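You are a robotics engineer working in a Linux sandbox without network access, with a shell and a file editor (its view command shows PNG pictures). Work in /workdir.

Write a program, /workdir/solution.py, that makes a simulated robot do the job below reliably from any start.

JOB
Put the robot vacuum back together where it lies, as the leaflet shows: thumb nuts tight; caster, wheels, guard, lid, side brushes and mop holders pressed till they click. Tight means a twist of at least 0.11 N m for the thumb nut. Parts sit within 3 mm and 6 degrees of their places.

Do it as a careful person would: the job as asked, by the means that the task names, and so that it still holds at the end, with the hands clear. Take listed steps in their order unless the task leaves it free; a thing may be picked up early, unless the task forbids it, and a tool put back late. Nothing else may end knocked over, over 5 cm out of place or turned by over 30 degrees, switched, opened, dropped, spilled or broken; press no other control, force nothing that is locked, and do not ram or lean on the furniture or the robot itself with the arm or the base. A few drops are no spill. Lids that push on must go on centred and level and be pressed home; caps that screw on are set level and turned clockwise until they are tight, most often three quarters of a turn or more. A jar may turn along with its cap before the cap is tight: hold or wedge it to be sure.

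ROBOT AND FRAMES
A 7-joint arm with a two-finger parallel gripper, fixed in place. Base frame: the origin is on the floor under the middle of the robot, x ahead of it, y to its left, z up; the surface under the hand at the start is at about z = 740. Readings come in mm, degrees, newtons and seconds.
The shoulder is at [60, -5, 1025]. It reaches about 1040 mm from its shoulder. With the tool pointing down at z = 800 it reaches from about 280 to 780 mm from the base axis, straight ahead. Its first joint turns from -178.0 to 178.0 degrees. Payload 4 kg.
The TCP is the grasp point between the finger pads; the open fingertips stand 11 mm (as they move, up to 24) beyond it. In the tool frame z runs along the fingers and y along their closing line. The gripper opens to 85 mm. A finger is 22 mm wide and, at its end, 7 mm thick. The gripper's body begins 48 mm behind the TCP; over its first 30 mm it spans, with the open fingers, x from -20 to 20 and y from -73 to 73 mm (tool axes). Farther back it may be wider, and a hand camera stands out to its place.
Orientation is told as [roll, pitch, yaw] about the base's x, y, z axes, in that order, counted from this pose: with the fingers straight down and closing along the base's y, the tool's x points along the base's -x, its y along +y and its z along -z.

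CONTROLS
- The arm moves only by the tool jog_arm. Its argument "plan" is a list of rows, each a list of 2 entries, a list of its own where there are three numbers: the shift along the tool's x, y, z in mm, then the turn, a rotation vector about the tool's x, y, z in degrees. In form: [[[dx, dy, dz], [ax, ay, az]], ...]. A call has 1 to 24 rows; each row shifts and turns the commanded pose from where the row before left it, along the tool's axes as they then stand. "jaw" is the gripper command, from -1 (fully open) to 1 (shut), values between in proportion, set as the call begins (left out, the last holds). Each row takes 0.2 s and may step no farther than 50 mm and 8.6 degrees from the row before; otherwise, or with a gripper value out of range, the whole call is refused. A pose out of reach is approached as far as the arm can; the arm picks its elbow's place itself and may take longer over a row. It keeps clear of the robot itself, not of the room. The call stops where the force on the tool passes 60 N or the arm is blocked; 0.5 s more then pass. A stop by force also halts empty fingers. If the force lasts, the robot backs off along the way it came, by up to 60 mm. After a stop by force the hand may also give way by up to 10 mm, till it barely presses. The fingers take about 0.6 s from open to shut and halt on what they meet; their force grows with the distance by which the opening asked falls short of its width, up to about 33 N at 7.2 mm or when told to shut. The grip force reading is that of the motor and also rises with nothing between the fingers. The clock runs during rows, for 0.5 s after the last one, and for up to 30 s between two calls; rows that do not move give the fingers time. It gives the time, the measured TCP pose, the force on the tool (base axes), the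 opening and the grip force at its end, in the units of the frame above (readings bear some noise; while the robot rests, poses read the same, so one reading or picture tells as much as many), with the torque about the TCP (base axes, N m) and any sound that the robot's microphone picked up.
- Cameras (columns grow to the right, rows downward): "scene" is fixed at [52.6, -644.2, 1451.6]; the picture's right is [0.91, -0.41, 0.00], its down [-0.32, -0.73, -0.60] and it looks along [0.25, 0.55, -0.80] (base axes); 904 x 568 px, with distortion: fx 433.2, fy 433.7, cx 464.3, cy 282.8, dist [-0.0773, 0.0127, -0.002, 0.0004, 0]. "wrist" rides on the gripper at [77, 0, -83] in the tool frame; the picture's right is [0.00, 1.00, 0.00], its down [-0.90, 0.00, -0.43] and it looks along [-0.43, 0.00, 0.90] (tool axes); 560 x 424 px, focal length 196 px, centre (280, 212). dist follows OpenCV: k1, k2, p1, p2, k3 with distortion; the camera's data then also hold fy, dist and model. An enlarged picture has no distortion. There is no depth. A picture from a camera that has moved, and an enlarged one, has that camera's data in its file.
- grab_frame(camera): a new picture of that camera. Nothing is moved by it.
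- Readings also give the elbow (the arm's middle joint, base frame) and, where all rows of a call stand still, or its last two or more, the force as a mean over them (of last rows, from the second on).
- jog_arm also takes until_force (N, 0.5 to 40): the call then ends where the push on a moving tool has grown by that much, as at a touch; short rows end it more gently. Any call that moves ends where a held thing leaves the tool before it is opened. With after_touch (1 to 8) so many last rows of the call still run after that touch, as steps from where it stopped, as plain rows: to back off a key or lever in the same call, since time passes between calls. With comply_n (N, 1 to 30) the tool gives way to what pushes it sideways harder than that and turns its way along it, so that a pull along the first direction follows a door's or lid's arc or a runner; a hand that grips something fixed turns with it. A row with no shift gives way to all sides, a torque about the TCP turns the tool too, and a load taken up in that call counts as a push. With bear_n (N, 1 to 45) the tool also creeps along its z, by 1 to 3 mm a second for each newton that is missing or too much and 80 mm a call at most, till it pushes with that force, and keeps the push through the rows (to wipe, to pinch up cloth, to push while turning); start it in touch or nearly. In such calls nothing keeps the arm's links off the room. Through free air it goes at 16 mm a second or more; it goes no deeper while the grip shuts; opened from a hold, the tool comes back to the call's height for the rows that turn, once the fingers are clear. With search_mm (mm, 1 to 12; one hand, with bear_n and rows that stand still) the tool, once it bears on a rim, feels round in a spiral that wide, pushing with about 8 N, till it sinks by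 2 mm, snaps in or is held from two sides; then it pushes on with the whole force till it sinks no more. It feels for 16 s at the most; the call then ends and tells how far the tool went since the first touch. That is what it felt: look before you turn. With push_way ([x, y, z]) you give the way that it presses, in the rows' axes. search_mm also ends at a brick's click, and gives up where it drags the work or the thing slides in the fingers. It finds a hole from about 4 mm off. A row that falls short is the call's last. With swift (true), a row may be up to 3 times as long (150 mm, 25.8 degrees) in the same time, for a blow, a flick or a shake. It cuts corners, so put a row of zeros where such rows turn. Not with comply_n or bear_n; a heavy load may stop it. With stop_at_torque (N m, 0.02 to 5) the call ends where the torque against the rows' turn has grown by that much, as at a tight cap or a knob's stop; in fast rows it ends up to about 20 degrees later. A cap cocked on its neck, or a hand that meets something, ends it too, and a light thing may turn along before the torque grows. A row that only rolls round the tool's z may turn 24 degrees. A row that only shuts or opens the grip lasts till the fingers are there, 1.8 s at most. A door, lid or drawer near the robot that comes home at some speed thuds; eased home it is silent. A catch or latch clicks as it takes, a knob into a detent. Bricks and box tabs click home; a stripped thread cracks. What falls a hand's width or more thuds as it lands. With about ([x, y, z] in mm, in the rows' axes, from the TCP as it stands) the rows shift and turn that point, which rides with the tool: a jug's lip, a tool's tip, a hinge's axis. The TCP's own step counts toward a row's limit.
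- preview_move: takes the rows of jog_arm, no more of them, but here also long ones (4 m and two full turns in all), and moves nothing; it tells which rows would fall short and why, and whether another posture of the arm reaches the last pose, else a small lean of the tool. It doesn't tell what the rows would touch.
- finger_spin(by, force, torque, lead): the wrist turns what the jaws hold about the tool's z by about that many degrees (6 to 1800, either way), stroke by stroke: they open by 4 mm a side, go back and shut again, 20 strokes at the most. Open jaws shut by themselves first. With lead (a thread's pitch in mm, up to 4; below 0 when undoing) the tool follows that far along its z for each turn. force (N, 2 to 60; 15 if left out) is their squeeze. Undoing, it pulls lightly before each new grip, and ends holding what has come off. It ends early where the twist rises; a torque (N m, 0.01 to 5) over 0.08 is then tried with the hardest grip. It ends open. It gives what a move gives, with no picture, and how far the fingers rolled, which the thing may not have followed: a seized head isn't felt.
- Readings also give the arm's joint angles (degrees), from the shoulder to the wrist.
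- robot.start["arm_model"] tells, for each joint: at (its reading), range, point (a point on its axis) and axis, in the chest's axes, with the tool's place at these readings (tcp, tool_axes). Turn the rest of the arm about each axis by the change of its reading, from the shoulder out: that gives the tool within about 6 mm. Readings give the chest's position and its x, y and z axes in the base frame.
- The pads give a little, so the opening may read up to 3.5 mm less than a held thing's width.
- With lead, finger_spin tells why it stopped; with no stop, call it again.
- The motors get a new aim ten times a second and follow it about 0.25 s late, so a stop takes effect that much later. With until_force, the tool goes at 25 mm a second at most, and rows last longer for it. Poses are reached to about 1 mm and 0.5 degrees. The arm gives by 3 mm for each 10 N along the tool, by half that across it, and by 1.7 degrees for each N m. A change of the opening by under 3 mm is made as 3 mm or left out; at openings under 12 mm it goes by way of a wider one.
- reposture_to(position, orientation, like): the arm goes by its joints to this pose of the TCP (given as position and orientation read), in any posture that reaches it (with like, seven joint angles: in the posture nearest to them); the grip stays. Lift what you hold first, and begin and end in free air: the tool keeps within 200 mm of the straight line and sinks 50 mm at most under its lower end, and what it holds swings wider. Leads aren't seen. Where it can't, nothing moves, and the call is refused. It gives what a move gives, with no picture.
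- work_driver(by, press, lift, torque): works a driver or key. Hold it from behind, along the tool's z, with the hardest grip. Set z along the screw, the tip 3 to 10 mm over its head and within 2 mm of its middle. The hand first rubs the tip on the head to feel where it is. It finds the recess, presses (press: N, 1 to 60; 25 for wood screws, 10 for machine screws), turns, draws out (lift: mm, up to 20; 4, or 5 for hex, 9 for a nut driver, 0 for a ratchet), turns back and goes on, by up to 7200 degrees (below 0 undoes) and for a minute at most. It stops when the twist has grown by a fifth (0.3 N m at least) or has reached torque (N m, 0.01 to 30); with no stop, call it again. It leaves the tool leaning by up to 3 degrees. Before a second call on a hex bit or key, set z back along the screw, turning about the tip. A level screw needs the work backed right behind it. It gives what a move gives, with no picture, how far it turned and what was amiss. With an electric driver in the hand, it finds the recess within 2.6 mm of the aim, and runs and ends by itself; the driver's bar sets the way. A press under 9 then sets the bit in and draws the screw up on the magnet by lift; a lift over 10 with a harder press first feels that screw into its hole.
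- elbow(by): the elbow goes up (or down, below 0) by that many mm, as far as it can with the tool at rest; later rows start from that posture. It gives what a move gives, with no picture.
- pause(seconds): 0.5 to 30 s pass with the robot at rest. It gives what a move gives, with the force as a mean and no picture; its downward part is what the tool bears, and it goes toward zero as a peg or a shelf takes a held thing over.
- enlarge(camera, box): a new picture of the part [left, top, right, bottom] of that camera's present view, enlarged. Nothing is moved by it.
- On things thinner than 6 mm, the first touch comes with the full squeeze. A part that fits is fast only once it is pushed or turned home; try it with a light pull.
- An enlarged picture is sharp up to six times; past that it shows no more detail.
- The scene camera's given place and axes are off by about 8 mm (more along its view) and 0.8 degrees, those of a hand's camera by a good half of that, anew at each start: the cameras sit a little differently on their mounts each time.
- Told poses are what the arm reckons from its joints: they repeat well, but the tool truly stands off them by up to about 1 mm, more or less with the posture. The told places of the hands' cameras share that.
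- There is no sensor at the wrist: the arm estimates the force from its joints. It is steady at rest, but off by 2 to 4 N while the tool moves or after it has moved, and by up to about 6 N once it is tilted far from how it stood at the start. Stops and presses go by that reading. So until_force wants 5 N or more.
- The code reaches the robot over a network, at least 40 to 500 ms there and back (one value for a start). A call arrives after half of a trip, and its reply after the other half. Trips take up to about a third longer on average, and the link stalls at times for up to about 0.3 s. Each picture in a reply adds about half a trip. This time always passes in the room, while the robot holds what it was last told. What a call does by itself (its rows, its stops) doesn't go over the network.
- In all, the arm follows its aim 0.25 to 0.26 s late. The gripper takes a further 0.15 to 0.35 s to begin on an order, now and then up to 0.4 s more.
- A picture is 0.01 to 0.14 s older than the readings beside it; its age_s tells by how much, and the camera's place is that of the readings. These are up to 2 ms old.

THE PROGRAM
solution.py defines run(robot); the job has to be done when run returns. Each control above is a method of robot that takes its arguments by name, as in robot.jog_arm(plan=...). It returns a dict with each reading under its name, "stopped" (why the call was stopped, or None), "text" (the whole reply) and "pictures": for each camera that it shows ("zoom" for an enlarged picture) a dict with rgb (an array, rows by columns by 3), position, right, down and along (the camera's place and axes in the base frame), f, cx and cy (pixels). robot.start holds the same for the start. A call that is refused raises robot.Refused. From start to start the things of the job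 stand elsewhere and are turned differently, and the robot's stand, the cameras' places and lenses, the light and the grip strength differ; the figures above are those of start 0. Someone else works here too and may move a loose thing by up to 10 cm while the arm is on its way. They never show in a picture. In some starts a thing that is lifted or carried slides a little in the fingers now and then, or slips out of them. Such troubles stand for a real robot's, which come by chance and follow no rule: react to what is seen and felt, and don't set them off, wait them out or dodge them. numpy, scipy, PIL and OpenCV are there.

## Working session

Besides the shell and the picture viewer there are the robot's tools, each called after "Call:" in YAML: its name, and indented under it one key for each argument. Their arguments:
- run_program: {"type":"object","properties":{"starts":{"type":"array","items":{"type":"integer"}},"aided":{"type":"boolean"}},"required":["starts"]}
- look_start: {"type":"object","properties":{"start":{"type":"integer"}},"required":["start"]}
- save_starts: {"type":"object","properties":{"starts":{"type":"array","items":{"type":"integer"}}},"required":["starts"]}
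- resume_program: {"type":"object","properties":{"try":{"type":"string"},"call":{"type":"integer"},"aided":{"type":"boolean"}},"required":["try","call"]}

Start 0 reads:
time: 0.0
position: [427.3, -168.5, 1086.1]
orientation: [0.0, 0.0, -0.1]
ft_force: [0.0, 0.0, 0.0]
moment: [0.0, 0.0, 0.0]
grip_width: 85.1
finger_force: 0.2
joint angles: [-1.1, 13.3, 30.9, 85.4, -6.8, 83.2, -148.0]
elbow: [160.0, -8.2, 1433.9]
chest position: [0.1, 0.1, 1024.6]
chest axes: [[1.0, 0.0, 0.0], [0.0, 1.0, 0.0], [0.0, 0.0, 1.0]]
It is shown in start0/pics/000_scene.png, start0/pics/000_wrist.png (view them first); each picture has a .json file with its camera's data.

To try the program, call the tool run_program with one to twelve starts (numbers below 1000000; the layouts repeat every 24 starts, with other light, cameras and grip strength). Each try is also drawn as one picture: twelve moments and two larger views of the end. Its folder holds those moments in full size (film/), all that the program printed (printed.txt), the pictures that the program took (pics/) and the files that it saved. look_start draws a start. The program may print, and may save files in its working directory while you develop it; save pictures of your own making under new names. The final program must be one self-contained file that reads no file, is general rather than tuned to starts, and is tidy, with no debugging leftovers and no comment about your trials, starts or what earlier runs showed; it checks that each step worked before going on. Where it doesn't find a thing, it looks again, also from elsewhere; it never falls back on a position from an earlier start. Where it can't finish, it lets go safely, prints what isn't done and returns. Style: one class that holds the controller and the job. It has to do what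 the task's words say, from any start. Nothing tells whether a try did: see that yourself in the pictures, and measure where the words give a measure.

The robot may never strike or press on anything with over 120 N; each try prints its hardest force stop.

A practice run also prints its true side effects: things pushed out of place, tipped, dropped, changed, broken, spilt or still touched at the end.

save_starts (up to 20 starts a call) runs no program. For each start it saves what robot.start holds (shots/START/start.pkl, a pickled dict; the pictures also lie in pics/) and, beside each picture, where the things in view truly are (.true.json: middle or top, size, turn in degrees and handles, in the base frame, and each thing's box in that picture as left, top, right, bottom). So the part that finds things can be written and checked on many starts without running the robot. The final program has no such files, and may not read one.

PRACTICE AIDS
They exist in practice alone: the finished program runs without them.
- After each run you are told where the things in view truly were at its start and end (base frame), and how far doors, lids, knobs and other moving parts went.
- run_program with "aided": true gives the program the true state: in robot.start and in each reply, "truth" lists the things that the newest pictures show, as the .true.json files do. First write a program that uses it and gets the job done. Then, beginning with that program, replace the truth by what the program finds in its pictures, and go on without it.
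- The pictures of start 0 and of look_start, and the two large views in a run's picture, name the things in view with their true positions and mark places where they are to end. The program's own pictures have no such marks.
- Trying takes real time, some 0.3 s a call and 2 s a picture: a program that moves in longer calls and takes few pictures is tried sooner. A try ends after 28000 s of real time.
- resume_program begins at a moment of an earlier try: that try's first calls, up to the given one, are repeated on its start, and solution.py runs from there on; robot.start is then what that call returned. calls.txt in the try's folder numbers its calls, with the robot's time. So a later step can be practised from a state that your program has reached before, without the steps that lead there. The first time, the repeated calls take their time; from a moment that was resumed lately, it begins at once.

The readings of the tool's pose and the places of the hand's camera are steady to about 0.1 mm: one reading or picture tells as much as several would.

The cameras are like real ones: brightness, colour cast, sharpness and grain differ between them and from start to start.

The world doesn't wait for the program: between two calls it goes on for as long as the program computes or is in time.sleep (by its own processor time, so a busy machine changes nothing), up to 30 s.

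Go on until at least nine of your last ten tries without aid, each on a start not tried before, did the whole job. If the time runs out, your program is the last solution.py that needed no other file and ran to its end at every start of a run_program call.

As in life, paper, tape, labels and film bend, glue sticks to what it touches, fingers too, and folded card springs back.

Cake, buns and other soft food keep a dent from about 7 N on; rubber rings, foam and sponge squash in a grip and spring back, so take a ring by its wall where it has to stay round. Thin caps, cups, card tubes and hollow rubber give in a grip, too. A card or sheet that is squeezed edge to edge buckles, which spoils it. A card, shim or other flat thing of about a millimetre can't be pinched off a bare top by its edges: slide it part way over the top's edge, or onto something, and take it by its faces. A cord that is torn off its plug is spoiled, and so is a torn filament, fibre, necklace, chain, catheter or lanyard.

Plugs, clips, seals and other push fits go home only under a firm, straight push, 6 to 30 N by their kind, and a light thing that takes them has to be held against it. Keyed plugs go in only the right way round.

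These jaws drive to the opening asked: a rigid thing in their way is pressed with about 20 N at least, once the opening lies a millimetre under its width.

```bash
cd /workdir; ls -laR . | head -50; cat start0/pics/*.json; nproc; free -g; python3 -V; pip list 2>/dev/null
```

```text
.:
total 16
drwxr-xr-x  4 agent agent 4096 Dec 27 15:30 .
drwxr-xr-x 22 root  root  4096 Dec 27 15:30 ..
drwxr-xr-x  2 agent agent 4096 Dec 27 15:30 pics
drwxr-xr-x  3 agent agent 4096 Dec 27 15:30 start0

./pics:
total 8
drwxr-xr-x 2 agent agent 4096 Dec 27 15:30 .
drwxr-xr-x 4 agent agent 4096 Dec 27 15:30 ..

./start0:
total 12
drwxr-xr-x 3 agent agent 4096 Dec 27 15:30 .
drwxr-xr-x 4 agent agent 4096 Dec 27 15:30 ..
drwxr-xr-x 2 agent agent 4096 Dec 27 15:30 pics

./start0/pics:
total 1148
drwxr-xr-x 2 agent agent   4096 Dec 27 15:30 .
drwxr-xr-x 3 agent agent   4096 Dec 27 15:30 ..
-rw-r--r-- 1 agent agent    274 Jan  1  1970 000_scene.json
-rw-r--r-- 1 agent agent 754209 Jan  1  1970 000_scene.png
-rw-r--r-- 1 agent agent    192 Jan  1  1970 000_wrist.json
-rw-r--r-- 1 agent agent 400210 Jan  1  1970 000_wrist.png
{"position": [52.6, -644.2, 1451.6], "right": [0.9139, -0.4059, 0.0], "down": [-0.3232, -0.7277, -0.6049], "along": [0.2455, 0.5529, -0.7963], "f": 433.2, "cx": 464.3, "cy": 282.8, "fy": 433.7, "dist": [-0.0773, 0.0127, -0.002, 0.0004, 0], "model": "radial", "age_s": 0.065}{"position": [350.7, -167.7, 1168.9], "right": [0.0024, 1.0, -0.0001], "down": [0.9028, -0.0021, 0.43], "along": [0.43, -0.0011, -0.9028], "f": 195.8, "cx": 280.0, "cy": 212.0, "age_s": 0.031}2
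               total        used        free      shared  buff/cache   available
Mem:               3           0           3           0           0           3
Swap:              0           0           0
Python 3.13.15
```

View /workdir/start0/pics/000_scene.png

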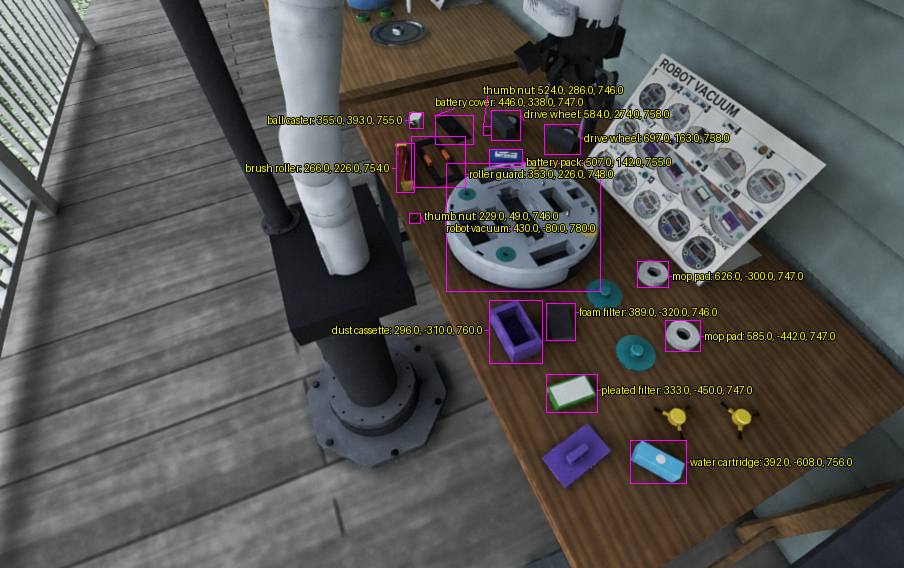

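View /workdir/start0/pics/000_wrist.png

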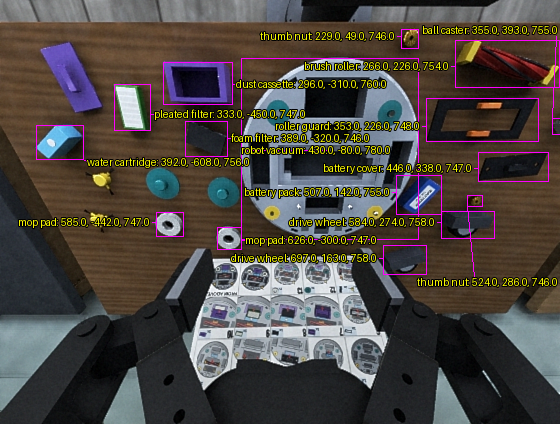

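Call:
save_starts:
  starts: [0,1,2,3,4,5,6,7,8,9,10,11,12,13,14,15,16,17,18,19]

```text
shots/0: start.pkl, pics/000_scene.true.json, pics/000_wrist.true.json
shots/1: start.pkl, pics/000_scene.true.json, pics/000_wrist.true.json
shots/2: start.pkl, pics/000_scene.true.json, pics/000_wrist.true.json
shots/3: start.pkl, pics/000_scene.true.json, pics/000_wrist.true.json
shots/4: start.pkl, pics/000_scene.true.json, pics/000_wrist.true.json
shots/5: start.pkl, pics/000_scene.true.json, pics/000_wrist.true.json
shots/6: start.pkl, pics/000_scene.true.json, pics/000_wrist.true.json
shots/7: start.pkl, pics/000_scene.true.json, pics/000_wrist.true.json
shots/8: start.pkl, pics/000_scene.true.json, pics/000_wrist.true.json
shots/9: start.pkl, pics/000_scene.true.json, pics/000_wrist.true.json
shots/10: start.pkl, pics/000_scene.true.json, pics/000_wrist.true.json
shots/11: start.pkl, pics/000_scene.true.json, pics/000_wrist.true.json
shots/12: start.pkl, pics/000_scene.true.json, pics/000_wrist.true.json
shots/13: start.pkl, pics/000_scene.true.json, pics/000_wrist.true.json
shots/14: start.pkl, pics/000_scene.true.json, pics/000_wrist.true.json
shots/15: start.pkl, pics/000_scene.true.json, pics/000_wrist.true.json
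shots/16: start.pkl, pics/000_scene.true.json, pics/000_wrist.true.json
shots/17: start.pkl, pics/000_scene.true.json, pics/000_wrist.true.json
shots/18: start.pkl, pics/000_scene.true.json, pics/000_wrist.true.json
shots/19: start.pkl, pics/000_scene.true.json, pics/000_wrist.true.json
```

```bash
cd /workdir; cat shots/0/pics/*wrist.true.json; echo; python3 -c "
from PIL import Image
import numpy as np
for k in range(2):
    W=Image.new('RGB',(904*2,568*3))
    for i in range(6):
        W.paste(Image.open(f'shots/{k*6+i}/pics/000_scene.png'),((i%2)*904,(i//2)*568))
    W.save(f'/tmp/sc{k}.png')
W=Image.new('RGB',(560*3,424*4))
for i in range(12):
    W.paste(Image.open(f'shots/{i}/pics/000_wrist.png'),((i%3)*560,(i//3)*424))
W.save('/tmp/wr.png')
"
```

```text
{"time_s": 0.0, "things": [{"name": "robot vacuum", "centre": [430.0, -80.0, 780.0], "size": [330.0, 330.0, 80.0], "yaw": -90.0, "tilt": 0, "foot_top_z": [740.0, 820.0], "box": [241, 58, 418, 239]}, {"name": "battery pack", "centre": [507.0, 142.0, 755.0], "size": [76.0, 38.0, 30.0], "yaw": -31.0, "tilt": 0, "foot_top_z": [740.0, 770.0], "box": [396, 175, 441, 214]}, {"name": "battery cover", "centre": [446.0, 338.0, 747.0], "size": [126.0, 50.0, 15.0], "yaw": -84.0, "tilt": 0, "foot_top_z": [740.0, 755.0], "box": [478, 152, 548, 181]}, {"name": "brush roller", "centre": [266.0, 226.0, 754.0], "size": [164.0, 28.0, 28.0], "yaw": -103.0, "tilt": 0, "foot_top_z": [740.0, 767.0], "box": [455, 40, 559, 87]}, {"name": "water cartridge", "centre": [392.0, -608.0, 756.0], "size": [70.0, 26.0, 32.0], "yaw": -56.0, "tilt": 0, "foot_top_z": [740.0, 772.0], "box": [36, 125, 83, 159]}, {"name": "dust cassette", "centre": [296.0, -310.0, 760.0], "size": [98.0, 56.0, 40.0], "yaw": -91.0, "tilt": 0, "foot_top_z": [740.0, 780.0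], "box": [163, 62, 232, 104]}, {"name": "foam filter", "centre": [389.0, -320.0, 746.0], "size": [74.0, 42.0, 12.0], "yaw": 67.0, "tilt": 0, "foot_top_z": [740.0, 752.0], "box": [185, 121, 227, 156]}, {"name": "pleated filter", "centre": [333.0, -450.0, 747.0], "size": [74.0, 42.0, 14.0], "yaw": -5.0, "tilt": 0, "foot_top_z": [740.0, 754.0], "box": [114, 84, 150, 130]}, {"name": "mop pad", "centre": [626.0, -300.0, 747.0], "size": [58.0, 58.0, 14.0], "yaw": -157.0, "tilt": 0, "foot_top_z": [740.0, 754.0], "box": [217, 227, 241, 249]}, {"name": "mop pad", "centre": [585.0, -442.0, 747.0], "size": [58.0, 58.0, 14.0], "yaw": 56.0, "tilt": 0, "foot_top_z": [740.0, 754.0], "box": [156, 212, 183, 236]}, {"name": "thumb nut", "centre": [229.0, 49.0, 746.0], "size": [23.0, 23.0, 12.0], "yaw": -86.0, "tilt": 0, "foot_top_z": [740.0, 752.0], "box": [401, 29, 418, 48]}, {"name": "thumb nut", "centre": [524.0, 286.0, 746.0], "size": [23.0, 23.0, 12.0], "yaw": 52.0, "tilt": 0, "foot_top_z": [740.0, 752.0], "box": [467, 195, 482, 206]}, {"name": "ball caster", "centre": [355.0, 393.0, 755.0], "size": [30.0, 30.0, 41.0], "yaw": -130.0, "tilt": 90, "foot_top_z": [740.0, 770.0], "box": [552, 118, 560, 134]}, {"name": "drive wheel", "centre": [697.0, 163.0, 758.0], "size": [36.0, 88.0, 62.0], "yaw": 22.0, "tilt": 90, "foot_top_z": [740.0, 776.0], "box": [383, 245, 426, 274]}, {"name": "drive wheel", "centre": [584.0, 274.0, 758.0], "size": [36.0, 88.0, 62.0], "yaw": 0.0, "tilt": 90, "foot_top_z": [740.0, 776.0], "box": [441, 211, 494, 238]}, {"name": "roller guard", "centre": [353.0, 226.0, 748.0], "size": [186.0, 74.0, 16.0], "yaw": -89.0, "tilt": 0, "foot_top_z": [740.0, 756.0], "box": [426, 98, 538, 141]}]}
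```

View /tmp/sc0.png

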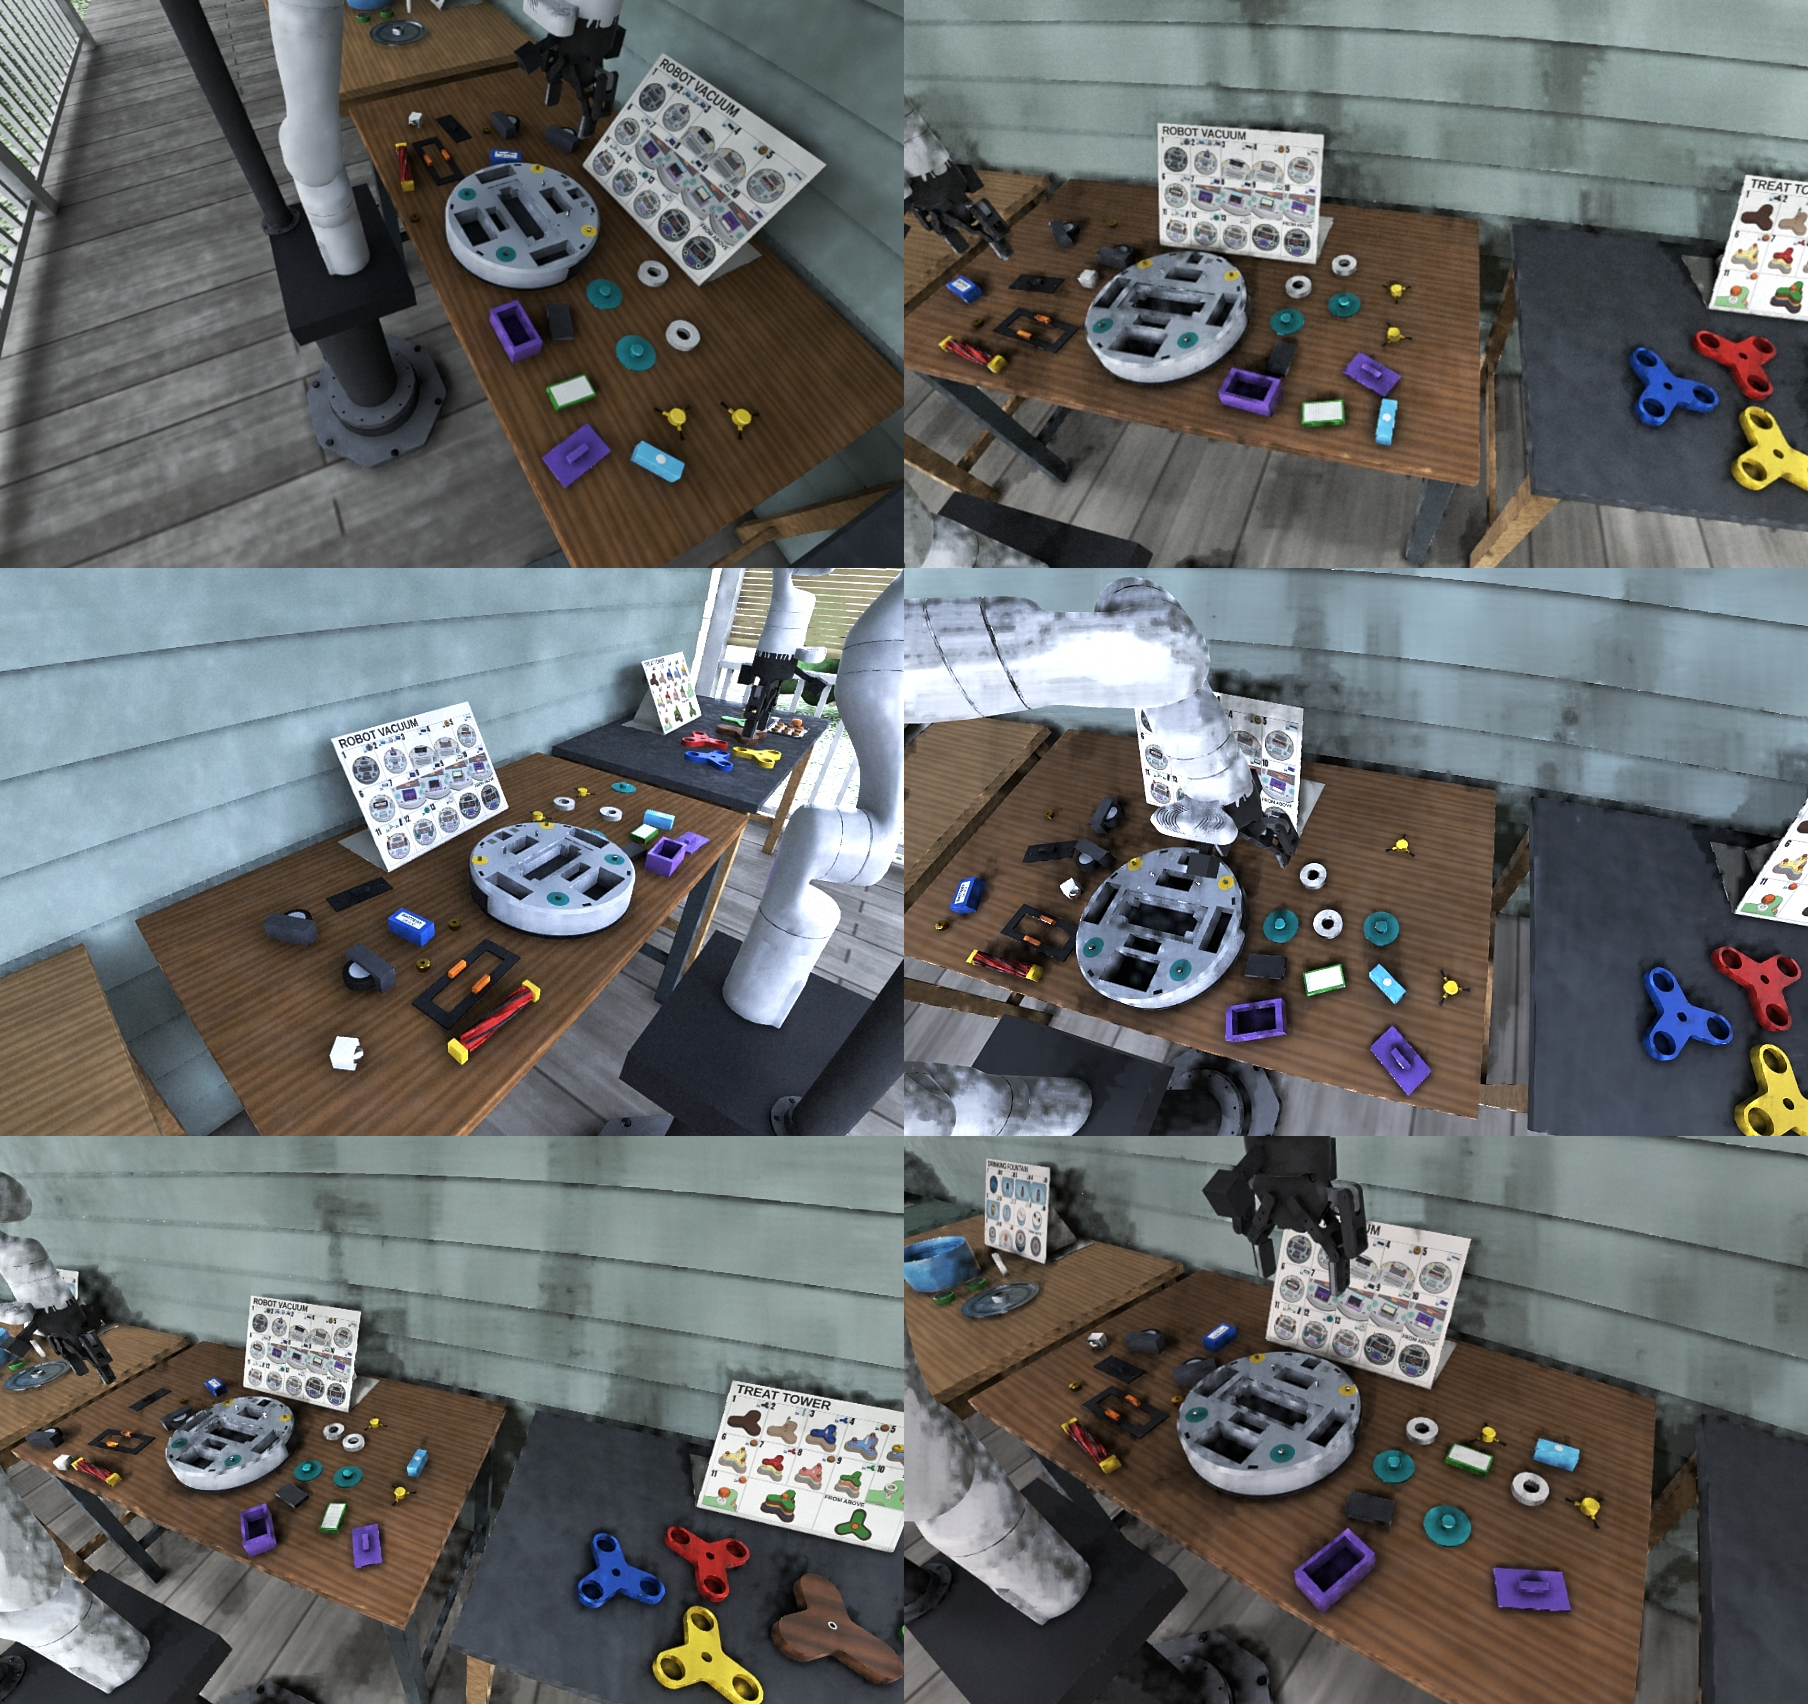

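View /tmp/wr.png

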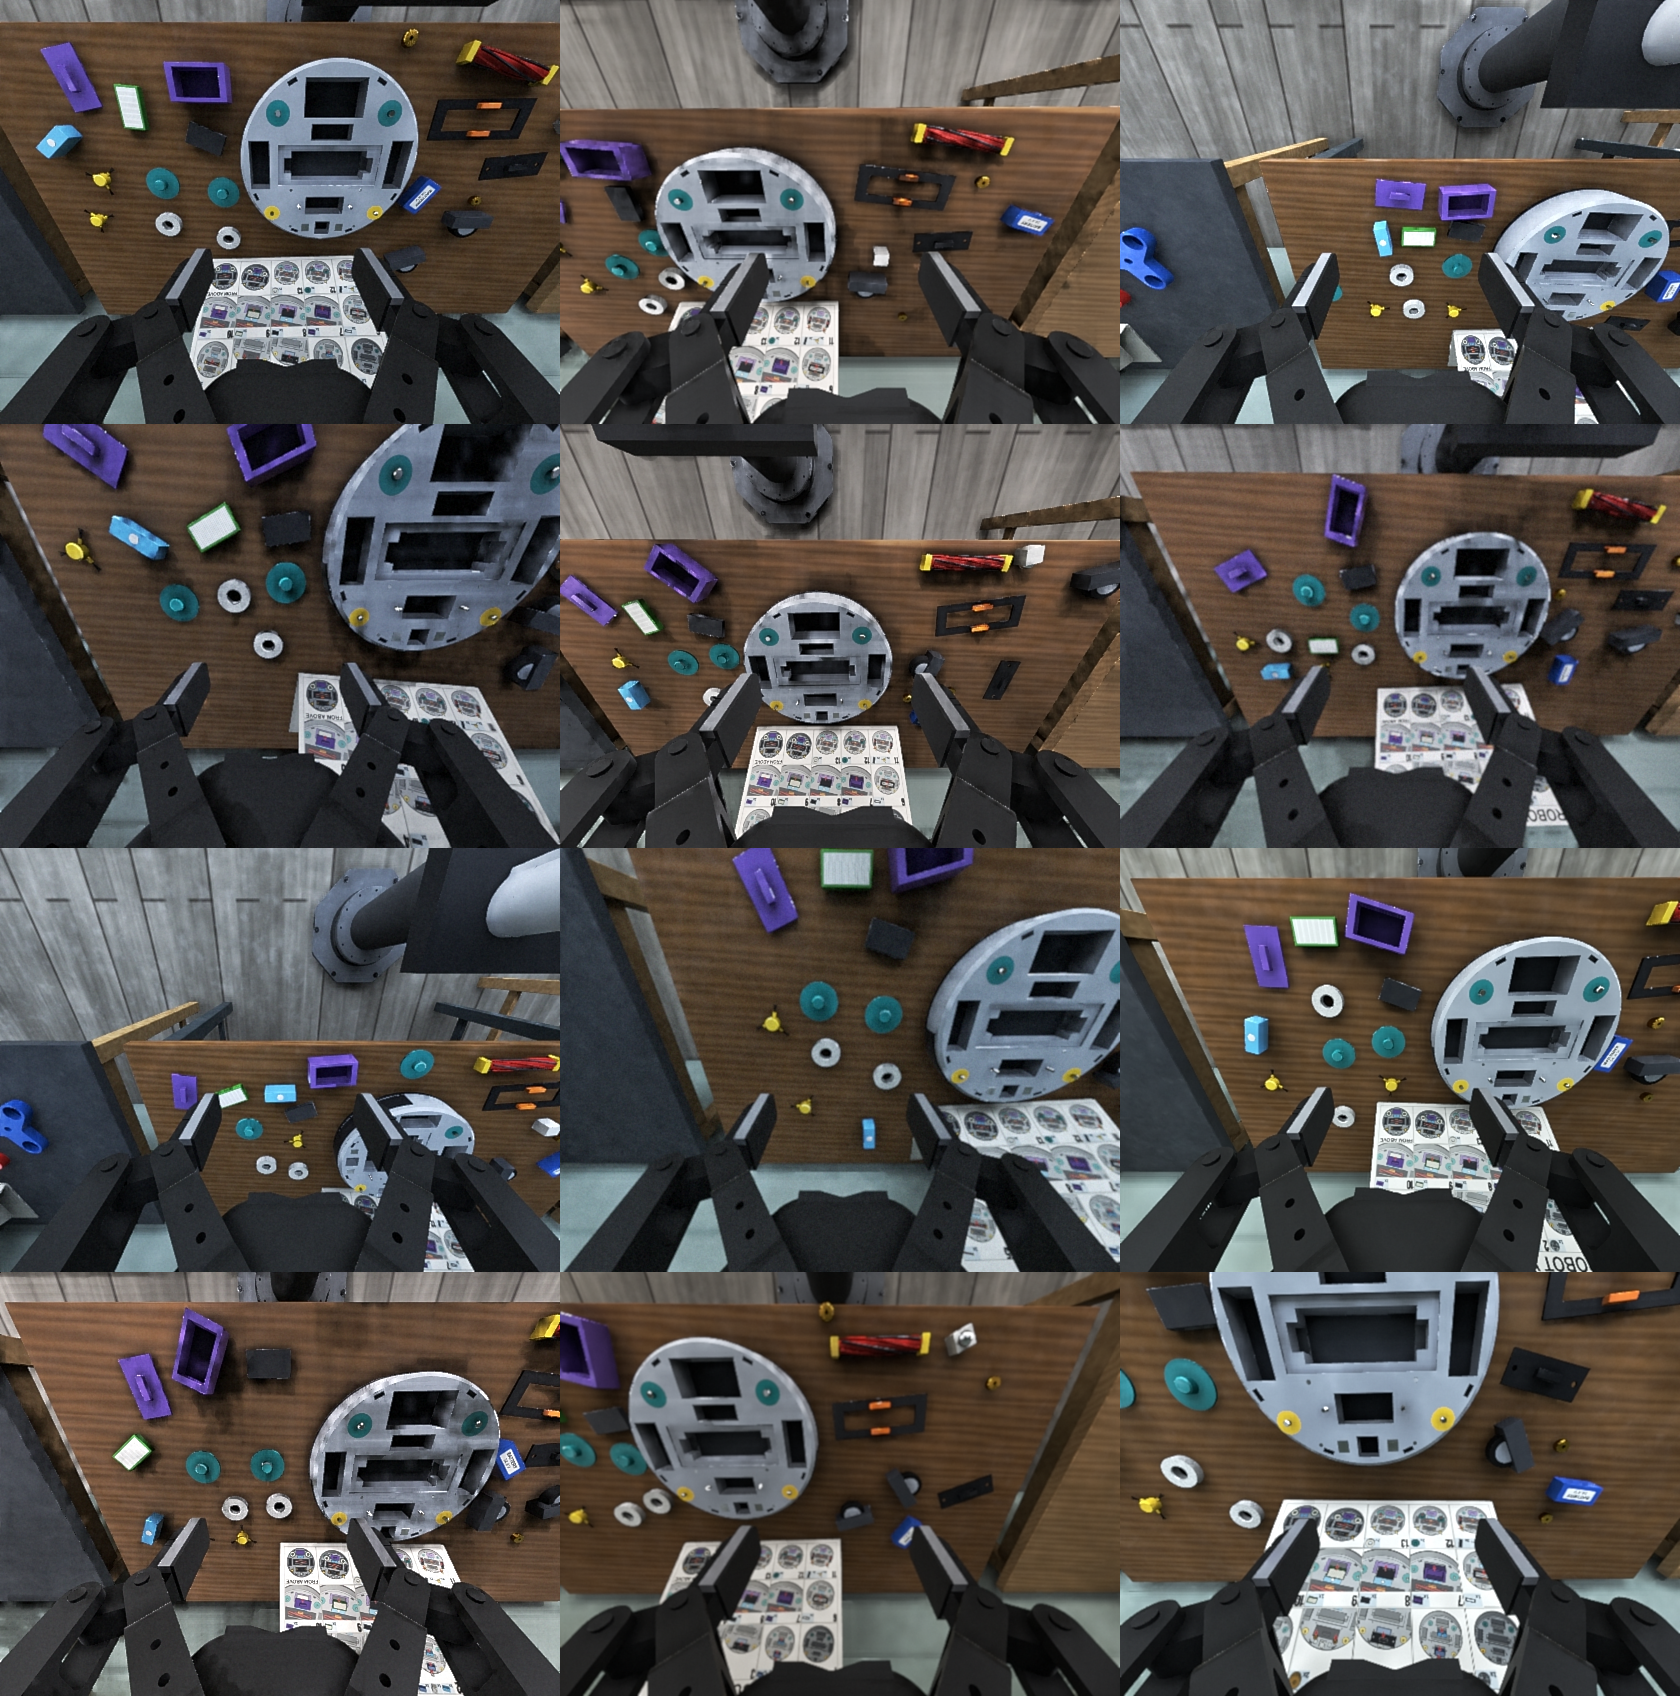

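```bash
cd /workdir; cat > /tmp/tab.py <<'E'
import pickle,json,numpy as np,collections
allt=collections.defaultdict(list)
for s in range(20):
    d=pickle.load(open(f'shots/{s}/start.pkl','rb'))
    w=d['pictures']['wrist']; sc=d['pictures']['scene']
    print(s,d['position'],d['orientation'],'J',d['joint angles'],'chest',d['chest position'])
    print('    wrist',np.round(w['position']-np.array(d['position']),1),np.round(w['along'],2),w['f'],w['rgb'].shape,w.get('dist'),'scene',sc['position'],sc['f'],sc['rgb'].shape)
    T={}
    for c in('scene','wrist'):
        for t in json.load(open(f'shots/{s}/pics/000_{c}.true.json'))['things']:
            T[(t['name'],tuple(t['centre']))]=t
    for t in T.values(): allt[t['name']].append((s,t['centre'],t['yaw'],t['tilt'],t['size'],t['foot_top_z']))
for n,l in allt.items():
    C=np.array([x[1] for x in l])
    print(n,len(l),C.min(0),C.max(0),set(x[3] for x in l),set(tuple(x[4]) for x in l))
    print('   yaw',[int(x[2]) for x in l])
print([(x[0],x[1],x[2]) for x in allt['robot vacuum']])
E
python3 /tmp/tab.py
```

```text
0 [427.3, -168.5, 1086.1] [0.0, 0.0, -0.1] J [-1.1, 13.3, 30.9, 85.4, -6.8, 83.2, -148.0] chest [0.1, 0.1, 1024.6]
    wrist [-76.6   0.8  82.8] [ 0.43 -0.   -0.9 ] 195.8 (424, 560, 3) None scene [  52.6 -644.2 1451.6] 433.2 (568, 904, 3)
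1 [443.7, 196.2, 1034.0] [0.1, 0.0, 0.1] J [-0.2, 22.2, -39.4, 86.5, 14.3, 76.3, 139.6] chest [0.0, 0.0, 1024.6]
    wrist [-77.3  -0.5  83. ] [ 0.43  0.   -0.9 ] 195.8 (424, 560, 3) None scene [  57.4 -498.7 1452.5] 432.6 (568, 904, 3)
2 [259.3, -403.9, 1037.9] [0.0, 0.0, 0.0] J [-63.9, 20.1, 0.0, 83.3, 0.0, 76.6, -116.1] chest [-0.1, -0.0, 1024.8]
    wrist [-76.9  -0.3  82.8] [ 0.43  0.   -0.9 ] 195.8 (424, 560, 3) None scene [  56.3  643.7 1294.6] 455.8 (568, 904, 3)
3 [470.6, -272.0, 1013.0] [0.1, -0.1, 0.1] J [-16.3, 27.8, 28.3, 78.7, -13.2, 76.8, -135.1] chest [-0.1, -0.1, 1024.8]
    wrist [-76.2   0.   82.8] [ 0.43  0.   -0.9 ] 195.8 (424, 560, 3) None scene [ 225.6 -498.8 1451.2] 376.9 (568, 904, 3)
4 [382.0, 255.3, 1083.9] [-0.1, 0.0, 0.0] J [25.1, 14.7, -17.5, 83.2, 4.4, 82.9, 137.4] chest [0.0, -0.0, 1024.8]
    wrist [-76.1  -0.9  83.1] [ 0.43  0.   -0.9 ] 195.8 (424, 560, 3) None scene [  57.8 -647.2 1453.3] 392.3 (568, 904, 3)
5 [395.6, -234.6, 1110.2] [0.0, -0.1, 0.0] J [-15.0, 13.4, 26.8, 80.4, -6.0, 87.5, -138.6] chest [0.1, -0.1, 1024.7]
    wrist [-76.2  -0.6  82.7] [ 0.43 -0.   -0.9 ] 195.8 (424, 560, 3) None scene [  56.6 -496.4 1292.7] 420.0 (568, 904, 3)
6 [230.9, -382.1, 1049.2] [0.0, 0.0, 0.0] J [-66.1, 15.5, 0.0, 87.7, 0.0, 76.8, -113.9] chest [0.2, -0.1, 1024.9]
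    wrist [-76.3   0.8  82.9] [ 0.43 -0.   -0.9 ] 195.8 (424, 560, 3) None scene [ 398.8 -496.8 1451. ] 391.4 (568, 904, 3)
7 [475.0, -118.4, 1038.7] [0.0, 0.0, 0.0] J [18.8, 21.7, 50.5, 88.0, -17.0, 78.3, -146.8] chest [0.1, 0.0, 1025.0]
    wrist [-75.9  -0.3  83.2] [ 0.43  0.   -0.9 ] 195.8 (424, 560, 3) None scene [ 223.6  497.2 1450.5] 405.9 (568, 904, 3)
8 [455.3, -297.3, 1056.6] [0.0, -0.1, 0.0] J [-22.4, 26.3, 24.6, 72.0, -10.7, 83.8, -134.2] chest [-0.0, 0.1, 1024.7]
    wrist [-77.7   0.1  82.9] [ 0.43 -0.   -0.9 ] 195.8 (424, 560, 3) None scene [ 222.6 -496.1 1290.7] 355.8 (568, 904, 3)
9 [457.2, -51.1, 1050.6] [0.0, -0.1, -0.1] J [120.1, -45.8, 79.3, 92.3, 45.2, 96.0, 140.7] chest [0.2, -0.0, 1024.9]
    wrist [-76.5   0.7  82.9] [ 0.43 -0.   -0.9 ] 195.8 (424, 560, 3) None scene [  57.2  497.9 1292.6] 492.5 (568, 904, 3)
10 [458.9, 28.9, 1083.0] [0.0, 0.0, 0.0] J [-44.6, 38.3, -91.5, 84.3, 38.5, 95.4, 137.0] chest [-0.0, -0.0, 1024.7]
    wrist [-77.3  -0.8  83.1] [ 0.43  0.   -0.9 ] 195.8 (424, 560, 3) None scene [ 398.8 -644.9 1451. ] 389.4 (568, 904, 3)
11 [546.3, 9.0, 1014.3] [0.0, -0.1, 0.0] J [-31.2, 37.4, -59.5, 77.8, 31.9, 82.2, 153.0] chest [-0.2, 0.1, 1024.8]
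    wrist [-77.5  -0.3  82.8] [ 0.43  0.   -0.9 ] 195.8 (424, 560, 3) None scene [  50.2  494.7 1451. ] 433.3 (568, 904, 3)
12 [470.4, -273.0, 1005.6] [-0.1, -0.1, 0.0] J [-16.2, 28.0, 28.4, 79.7, -13.3, 75.5, -134.9] chest [-0.1, -0.2, 1024.8]
    wrist [-77.3  -0.8  83. ] [ 0.43 -0.   -0.9 ] 195.8 (424, 560, 3) None scene [ 225.8 -498.8 1451.4] 390.3 (568, 904, 3)
13 [460.3, 12.4, 1020.3] [0.0, -0.1, -0.1] J [127.9, -42.3, 86.7, 96.6, 42.4, 87.2, 135.1] chest [0.1, -0.1, 1024.7]
    wrist [-76.7  -0.1  82.8] [ 0.43 -0.   -0.9 ] 195.8 (424, 560, 3) None scene [ 226.7 -647.9 1452.2] 433.4 (568, 904, 3)
14 [455.6, -63.9, 1076.8] [0.0, -0.1, -0.1] J [118.3, -43.8, 78.8, 88.3, 43.4, 98.9, 144.6] chest [-0.1, -0.2, 1024.7]
    wrist [-77.5  -0.6  82.8] [ 0.43 -0.   -0.9 ] 195.8 (424, 560, 3) None scene [ 397.6  495.2 1451. ] 417.0 (568, 904, 3)
15 [456.5, 52.1, 1059.8] [0.0, -0.1, 0.1] J [-35.4, 22.9, -62.1, 88.1, 20.4, 81.2, 152.1] chest [0.1, -0.2, 1024.8]
    wrist [-76.    0.1  83. ] [ 0.43  0.   -0.9 ] 195.8 (424, 560, 3) None scene [  54.6  493.8 1452.9] 521.4 (568, 904, 3)
16 [445.5, 113.1, 1051.7] [0.0, 0.0, 0.0] J [-27.1, 24.5, -64.0, 88.8, 22.2, 80.7, 141.4] chest [-0.1, -0.1, 1024.8]
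    wrist [-77.    0.8  83.2] [ 0.43 -0.   -0.9 ] 195.8 (424, 560, 3) None scene [ 224.9 -645.6 1451.9] 445.5 (568, 904, 3)
17 [409.7, -195.8, 1090.5] [0.0, 0.0, -0.1] J [-0.3, 13.2, 37.9, 85.5, -8.1, 84.0, -141.8] chest [-0.0, 0.2, 1025.0]
    wrist [-77.6   0.6  82.9] [ 0.43 -0.   -0.9 ] 195.8 (424, 560, 3) None scene [ 224.   643.9 1452.5] 477.8 (568, 904, 3)
18 [406.3, -248.6, 1096.2] [0.0, 0.0, 0.0] J [-13.2, 16.4, 31.7, 79.8, -8.6, 86.2, -135.6] chest [0.0, 0.0, 1024.8]
    wrist [-76.4   0.7  82.9] [ 0.43 -0.   -0.9 ] 195.8 (424, 560, 3) None scene [  54.2 -497.3 1450.8] 421.8 (568, 904, 3)
19 [478.6, -53.7, 1026.6] [0.0, -0.1, -0.1] J [20.7, 18.6, 38.8, 91.3, -12.0, 74.3, -160.2] chest [0.0, 0.0, 1024.7]
    wrist [-76.4  -0.5  82.8] [ 0.43 -0.   -0.9 ] 195.8 (424, 560, 3) None scene [  56.4 -646.5 1452.5] 522.2 (568, 904, 3)
robot vacuum 20 [ 396. -176.  780.] [588. 215. 780.] {0} {(330.0, 330.0, 80.0)}
   yaw [-90, -90, -93, -90, -89, -90, -178, -89, -89, -89, -89, -89, -90, -91, -91, -90, -93, -90, -90, -90]
battery pack 20 [295. 105. 755.] [855. 572. 755.] {0} {(76.0, 38.0, 30.0)}
   yaw [-31, -107, -170, 26, -108, -178, 144, -177, 169, 44, -30, -98, 18, 61, -101, -120, 71, 12, -97, 50]
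battery cover 20 [422. 236. 747.] [728. 686. 747.] {0} {(126.0, 50.0, 15.0)}
   yaw [-84, -87, -99, -71, 176, -91, 96, -84, 19, -87, 114, 77, -92, 61, -77, -179, -158, 170, -18, 78]
brush roller 20 [245. 100. 754.] [405. 502. 754.] {0} {(164.0, 28.0, 28.0)}
   yaw [-103, 82, -93, -88, -90, -99, -88, 83, -91, -96, -88, -93, -81, -94, -78, 81, -96, -94, -89, -91]
water cartridge 20 [ 345. -671.  756.] [787. -45. 756.] {0} {(70.0, 26.0, 32.0)}
   yaw [-56, 0, -170, 55, 2, -85, -88, -176, 163, -26, 101, 69, 16, -84, 90, 149, 147, 22, -178, -102]
dust cassette 20 [ 256. -551.  760.] [449.   3. 760.] {0} {(98.0, 56.0, 40.0)}
   yaw [-91, -95, -86, -68, 48, 162, -85, -77, -105, -24, -14, 55, -10, -93, -98, 3, -104, -85, -108, -92]
foam filter 20 [ 280. -679.  746.] [708. -37. 746.] {0} {(74.0, 42.0, 12.0)}
   yaw [67, -1, -101, -82, -103, -77, -68, -106, -110, 91, -81, -85, 164, -88, 170, -112, -85, -124, 88, 97]
pleated filter 20 [ 269. -587.  747.] [ 744. -110.  747.] {0} {(74.0, 42.0, 14.0)}
   yaw [-5, 105, -91, -64, -163, -89, -68, -91, -90, 127, -88, 1, 110, 106, 88, 81, -95, -103, 53, 158]
mop pad 40 [ 396. -614.  747.] [834.  -5. 747.] {0} {(58.0, 58.0, 14.0)}
   yaw [-157, 56, -62, -77, 146, -61, -109, 68, -92, -89, 124, 62, -160, -59, -101, -79, 12, -110, -84, -101, -92, -110, 99, 155, 109, 80, -18, -132, 76, -89, -123, 9, 50, -114, -67, -97, 40, -2, 170, -6]
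thumb nut 40 [229.  11. 746.] [866. 773. 746.] {0} {(23.0, 23.0, 12.0)}
   yaw [-86, 52, -133, 66, 101, -126, 103, -20, 27, -68, -136, 164, -179, 153, -65, -125, -170, -74, 43, -158, -26, -119, -43, -96, -16, 157, 115, -3, -12, -178, -159, 143, -85, -95, -64, 165, 157, 125, 57, 79]
ball caster 20 [253. 140. 755.] [656. 692. 760.] {0, 90} {(30.0, 30.0, 41.0)}
   yaw [-130, -3, -142, -124, 15, -150, 97, 95, -162, -56, -61, -75, 23, -73, 65, -156, 164, -81, 58, -83]
drive wheel 40 [383.  65. 758.] [823. 787. 771.] {0, 90} {(36.0, 88.0, 62.0)}
   yaw [22, 0, -7, -41, 93, -60, -81, 166, -105, 16, 51, 17, 139, 94, -135, 87, 4, -158, 93, -160, -162, 124, -61, -58, -33, 171, 22, 101, -5, 4, 66, -1, -66, 97, -95, -127, -164, -168, -88, 7]
roller guard 20 [330. 114. 748.] [515. 570. 748.] {0} {(186.0, 74.0, 16.0)}
   yaw [-89, -97, -86, -96, -82, -91, -85, -88, -84, -96, -84, -85, -94, -66, -86, -89, -94, -85, 96, -89]
[(0, [430.0, -80.0, 780.0], -90.0), (1, [580.0, 20.0, 780.0], -90.0), (2, [470.0, -28.0, 780.0], -93.0), (3, [406.0, -36.0, 780.0], -90.0), (4, [567.0, 210.0, 780.0], -89.0), (5, [467.0, -77.0, 780.0], -90.0), (6, [588.0, -74.0, 780.0], -178.0), (7, [487.0, 215.0, 780.0], -89.0), (8, [505.0, -71.0, 780.0], -89.0), (9, [518.0, 175.0, 780.0], -89.0), (10, [477.0, -176.0, 780.0], -89.0), (11, [421.0, -37.0, 780.0], -89.0), (12, [430.0, -30.0, 780.0], -90.0), (13, [561.0, -84.0, 780.0], -91.0), (14, [396.0, -60.0, 780.0], -91.0), (15, [530.0, -30.0, 780.0], -90.0), (16, [524.0, 18.0, 780.0], -93.0), (17, [514.0, -75.0, 780.0], -90.0), (18, [405.0, -125.0, 780.0], -90.0), (19, [530.0, 20.0, 780.0], -90.0)]
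```

```bash
cd /workdir; mkdir -p dev; cat > solution.py <<'E'
import numpy as np, os, sys, time, pickle
from scipy.spatial.transform import Rotation as Rot
from PIL import Image
R0=np.diag([-1.,1,-1])
def ori(r): return Rot.from_euler('xyz',r['orientation'],degrees=True).as_matrix()@R0
def RR(roll,pitch,yaw): return Rot.from_euler('xyz',[roll,pitch,yaw],degrees=True).as_matrix()@R0
class C:
    def __init__(s,robot):
        s.r=robot; s.last=robot.start; s.p=np.array(s.last['position']); s.R=ori(s.last)
    def go(s,p,R,**k):
        p=np.array(p,float)
        s.p=np.array(s.last['position']); s.R=ori(s.last)
        rv=Rot.from_matrix(s.R.T@R).as_rotvec()
        n=int(max(1,np.ceil(np.linalg.norm(p-s.p)/45),np.ceil(np.degrees(np.linalg.norm(rv))/8)))
        rows=[];Rc=s.R
        for i in range(n):
            rows.append([list(Rc.T@(p-s.p)/n),list(np.degrees(rv)/n)]); Rc=Rc@Rot.from_rotvec(rv/n).as_matrix()
        for i in range(0,n,24):
            s.last=s.r.jog_arm(plan=rows[i:i+24],**k)
        print(p,s.last['text'].replace('\n',' | '), list(s.last['pictures']))
def run(robot):
    print(os.getcwd(),os.listdir('.'),os.path.exists('/workdir/dev'),sys.version)
    print(robot.start.keys())
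    print(robot.start.get('truth'))
    c=C(robot)
    c.go([560,-80,1020],RR(0,-25,0))
    r=robot.grab_frame(camera='wrist'); print(r['text'],r.keys())
    for box in ([140,60,420,272],[0,0,560,424]):
        r=robot.enlarge(camera='wrist',box=box); print(r['text'],{k:(v if k!='rgb' else v.shape) for k,v in r['pictures']['zoom'].items()})
    r=robot.enlarge(camera='scene',box=[580,50,830,290]); print(r['text'])
    c.go([600,-80,980],RR(0,-35,0))
    r=robot.grab_frame(camera='wrist')
    r=robot.enlarge(camera='wrist',box=[140,60,420,272])
    c.go([500,-80,1000],RR(0,25,0))
    r=robot.grab_frame(camera='wrist'); print(r['text'])
    r=robot.enlarge(camera='wrist',box=[140,60,420,272])
    print(robot.preview_move(plan=[[[0,0,100],[0,0,0]],[[-900,0,0],[0,0,0]]]))
E
```

```text
(no output)
```

Call:
run_program:
  starts: [0]
  aided: true

```text
start 0: the program ran to its end; ended at 5 s after 12 calls; force stops 0; side effects: none; picture: runs/002_start0/film.png
truly, at the start (base frame, mm): robot vacuum middle [430.0, -80.0, 780.0], turned -90.0 degrees; battery pack middle [507.0, 142.0, 755.0], turned -31.0 degrees; battery cover middle [446.0, 338.0, 747.0], turned -84.0 degrees; brush roller middle [266.0, 226.0, 754.0], turned -103.0 degrees; water cartridge middle [392.0, -608.0, 756.0], turned -56.0 degrees; dust cassette middle [296.0, -310.0, 760.0], turned -91.0 degrees; foam filter middle [389.0, -320.0, 746.0], turned 67.0 degrees; pleated filter middle [333.0, -450.0, 747.0], turned -5.0 degrees; mop pad middle [626.0, -300.0, 747.0], turned -157.0 degrees; mop pad middle [585.0, -442.0, 747.0], turned 56.0 degrees; thumb nut middle [229.0, 49.0, 746.0], turned -86.0 degrees; thumb nut middle [524.0, 286.0, 746.0], turned 52.0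 degrees; ball caster middle [355.0, 393.0, 755.0], turned -130.0 degrees; drive wheel middle [697.0, 163.0, 758.0], turned 22.0 degrees; drive wheel middle [584.0, 274.0, 758.0], turned 0.0 degrees; roller guard middle [353.0, 226.0, 748.0], turned -89.0 degrees
truly, at the end (base frame, mm): robot vacuum middle [430.0, -80.0, 780.0], turned -90.0 degrees; battery pack middle [507.0, 142.0, 755.0], turned -31.0 degrees; battery cover middle [446.0, 338.0, 747.0], turned -84.0 degrees; brush roller middle [266.0, 226.0, 754.0], turned -103.0 degrees; water cartridge middle [392.0, -608.0, 756.0], turned -56.0 degrees; dust cassette middle [296.0, -310.0, 760.0], turned -91.0 degrees; foam filter middle [389.0, -320.0, 746.0], turned 67.0 degrees; pleated filter middle [333.0, -450.0, 747.0], turned -5.0 degrees; mop pad middle [626.0, -300.0, 747.0], turned -157.0 degrees; mop pad middle [585.0, -442.0, 747.0], turned 56.0 degrees; thumb nut middle [229.0, 49.0, 746.0], turned -86.0 degrees; thumb nut middle [524.0, 286.0, 746.0], turned 52.0 degrees; ball caster middle [355.0, 393.0, 755.0], turned -130.0 degrees; drive wheel middle [697.0, 163.0, 758.0], turned 22.0 degrees; drive wheel middle [584.0, 274.0, 758.0], turned 0.0 degrees; roller guard middle [353.0, 226.0, 748.0], turned -89.0 degrees
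ture reaches the last pose from here)', 'would fall short': 'row 2 (row 2: joint 6 at its end (1 is at the shoulder); short by 682.0 mm and 0.0 degrees; no clear posture reaches the last pose from here)', 'truth': [{'name': 'robot vacuum', 'centre': [430.0, -80.0, 780.0], 'size': [330.0, 330.0, 80.0], 'yaw': -90.0, 'tilt': 0, 'foot_top_z': [740.0, 820.0]}, {'name': 'battery pack', 'centre': [507.0, 142.0, 755.0], 'size': [76.0, 38.0, 30.0], 'yaw': -31.0, 'tilt': 0, 'foot_top_z': [740.0, 770.0]}, {'name': 'battery cover', 'centre': [446.0, 338.0, 747.0], 'size': [126.0, 50.0, 15.0], 'yaw': -84.0, 'tilt': 0, 'foot_top_z': [740.0, 755.0]}, {'name': 'brush roller', 'centre': [266.0, 226.0, 754.0], 'size': [164.0, 28.0, 28.0], 'yaw': -103.0, 'tilt': 0, 'foot_top_z': [740.0, 767.0]}, {'name': 'water cartridge', 'centre': [392.0, -608.0, 756.0], 'size': [70.0, 26.0, 32.0], 'yaw': -56.0, 'tilt': 0, 'foot_top_z': [740.0, 772.0]}, {'name': 'dust cassette', 'centre': [296.0, -310.0, 760.0], 'size': [98.0, 56.0, 40.0], 'yaw': -91.0, 'tilt': 0, 'foot_top_z': [740.0, 780.0]}, {'name': 'foam filter', 'centre': [389.0, -320.0, 746.0], 'size': [74.0, 42.0, 12.0], 'yaw': 67.0, 'tilt': 0, 'foot_top_z': [740.0, 752.0]}, {'name': 'pleated filter', 'centre': [333.0, -450.0, 747.0], 'size': [74.0, 42.0, 14.0], 'yaw': -5.0, 'tilt': 0, 'foot_top_z': [740.0, 754.0]}, {'name': 'mop pad', 'centre': [626.0, -300.0, 747.0], 'size': [58.0, 58.0, 14.0], 'yaw': -157.0, 'tilt': 0, 'foot_top_z': [740.0, 754.0]}, {'name': 'mop pad', 'centre': [585.0, -442.0, 747.0], 'size': [58.0, 58.0, 14.0], 'yaw': 56.0, 'tilt': 0, 'foot_top_z': [740.0, 754.0]}, {'name': 'thumb nut', 'centre': [229.0, 49.0, 746.0], 'size': [23.0, 23.0, 12.0], 'yaw': -86.0, 'tilt': 0, 'foot_top_z': [740.0, 752.0]}, {'name': 'thumb nut', 'centre':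 [524.0, 286.0, 746.0], 'size': [23.0, 23.0, 12.0], 'yaw': 52.0, 'tilt': 0, 'foot_top_z': [740.0, 752.0]}, {'name': 'ball caster', 'centre': [355.0, 393.0, 755.0], 'size': [30.0, 30.0, 41.0], 'yaw': -130.0, 'tilt': 90, 'foot_top_z': [740.0, 770.0]}, {'name': 'drive wheel', 'centre': [697.0, 163.0, 758.0], 'size': [36.0, 88.0, 62.0], 'yaw': 22.0, 'tilt': 90, 'foot_top_z': [740.0, 776.0]}, {'name': 'drive wheel', 'centre': [584.0, 274.0, 758.0], 'size': [36.0, 88.0, 62.0], 'yaw': 0.0, 'tilt': 90, 'foot_top_z': [740.0, 776.0]}, {'name': 'roller guard', 'centre': [353.0, 226.0, 748.0], 'size': [186.0, 74.0, 16.0], 'yaw': -89.0, 'tilt': 0, 'foot_top_z': [740.0, 756.0]}], 'pictures': {}}
```

Call:
save_starts:
  starts: [20,21,22,23,24,25,26,30]

```text
shots/20: start.pkl, pics/000_scene.true.json, pics/000_wrist.true.json
shots/21: start.pkl, pics/000_scene.true.json, pics/000_wrist.true.json
shots/22: start.pkl, pics/000_scene.true.json, pics/000_wrist.true.json
shots/23: start.pkl, pics/000_scene.true.json, pics/000_wrist.true.json
shots/24: start.pkl, pics/000_scene.true.json, pics/000_wrist.true.json
shots/25: start.pkl, pics/000_scene.true.json, pics/000_wrist.true.json
shots/26: start.pkl, pics/000_scene.true.json, pics/000_wrist.true.json
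shots/30: start.pkl, pics/000_scene.true.json, pics/000_wrist.true.json
```

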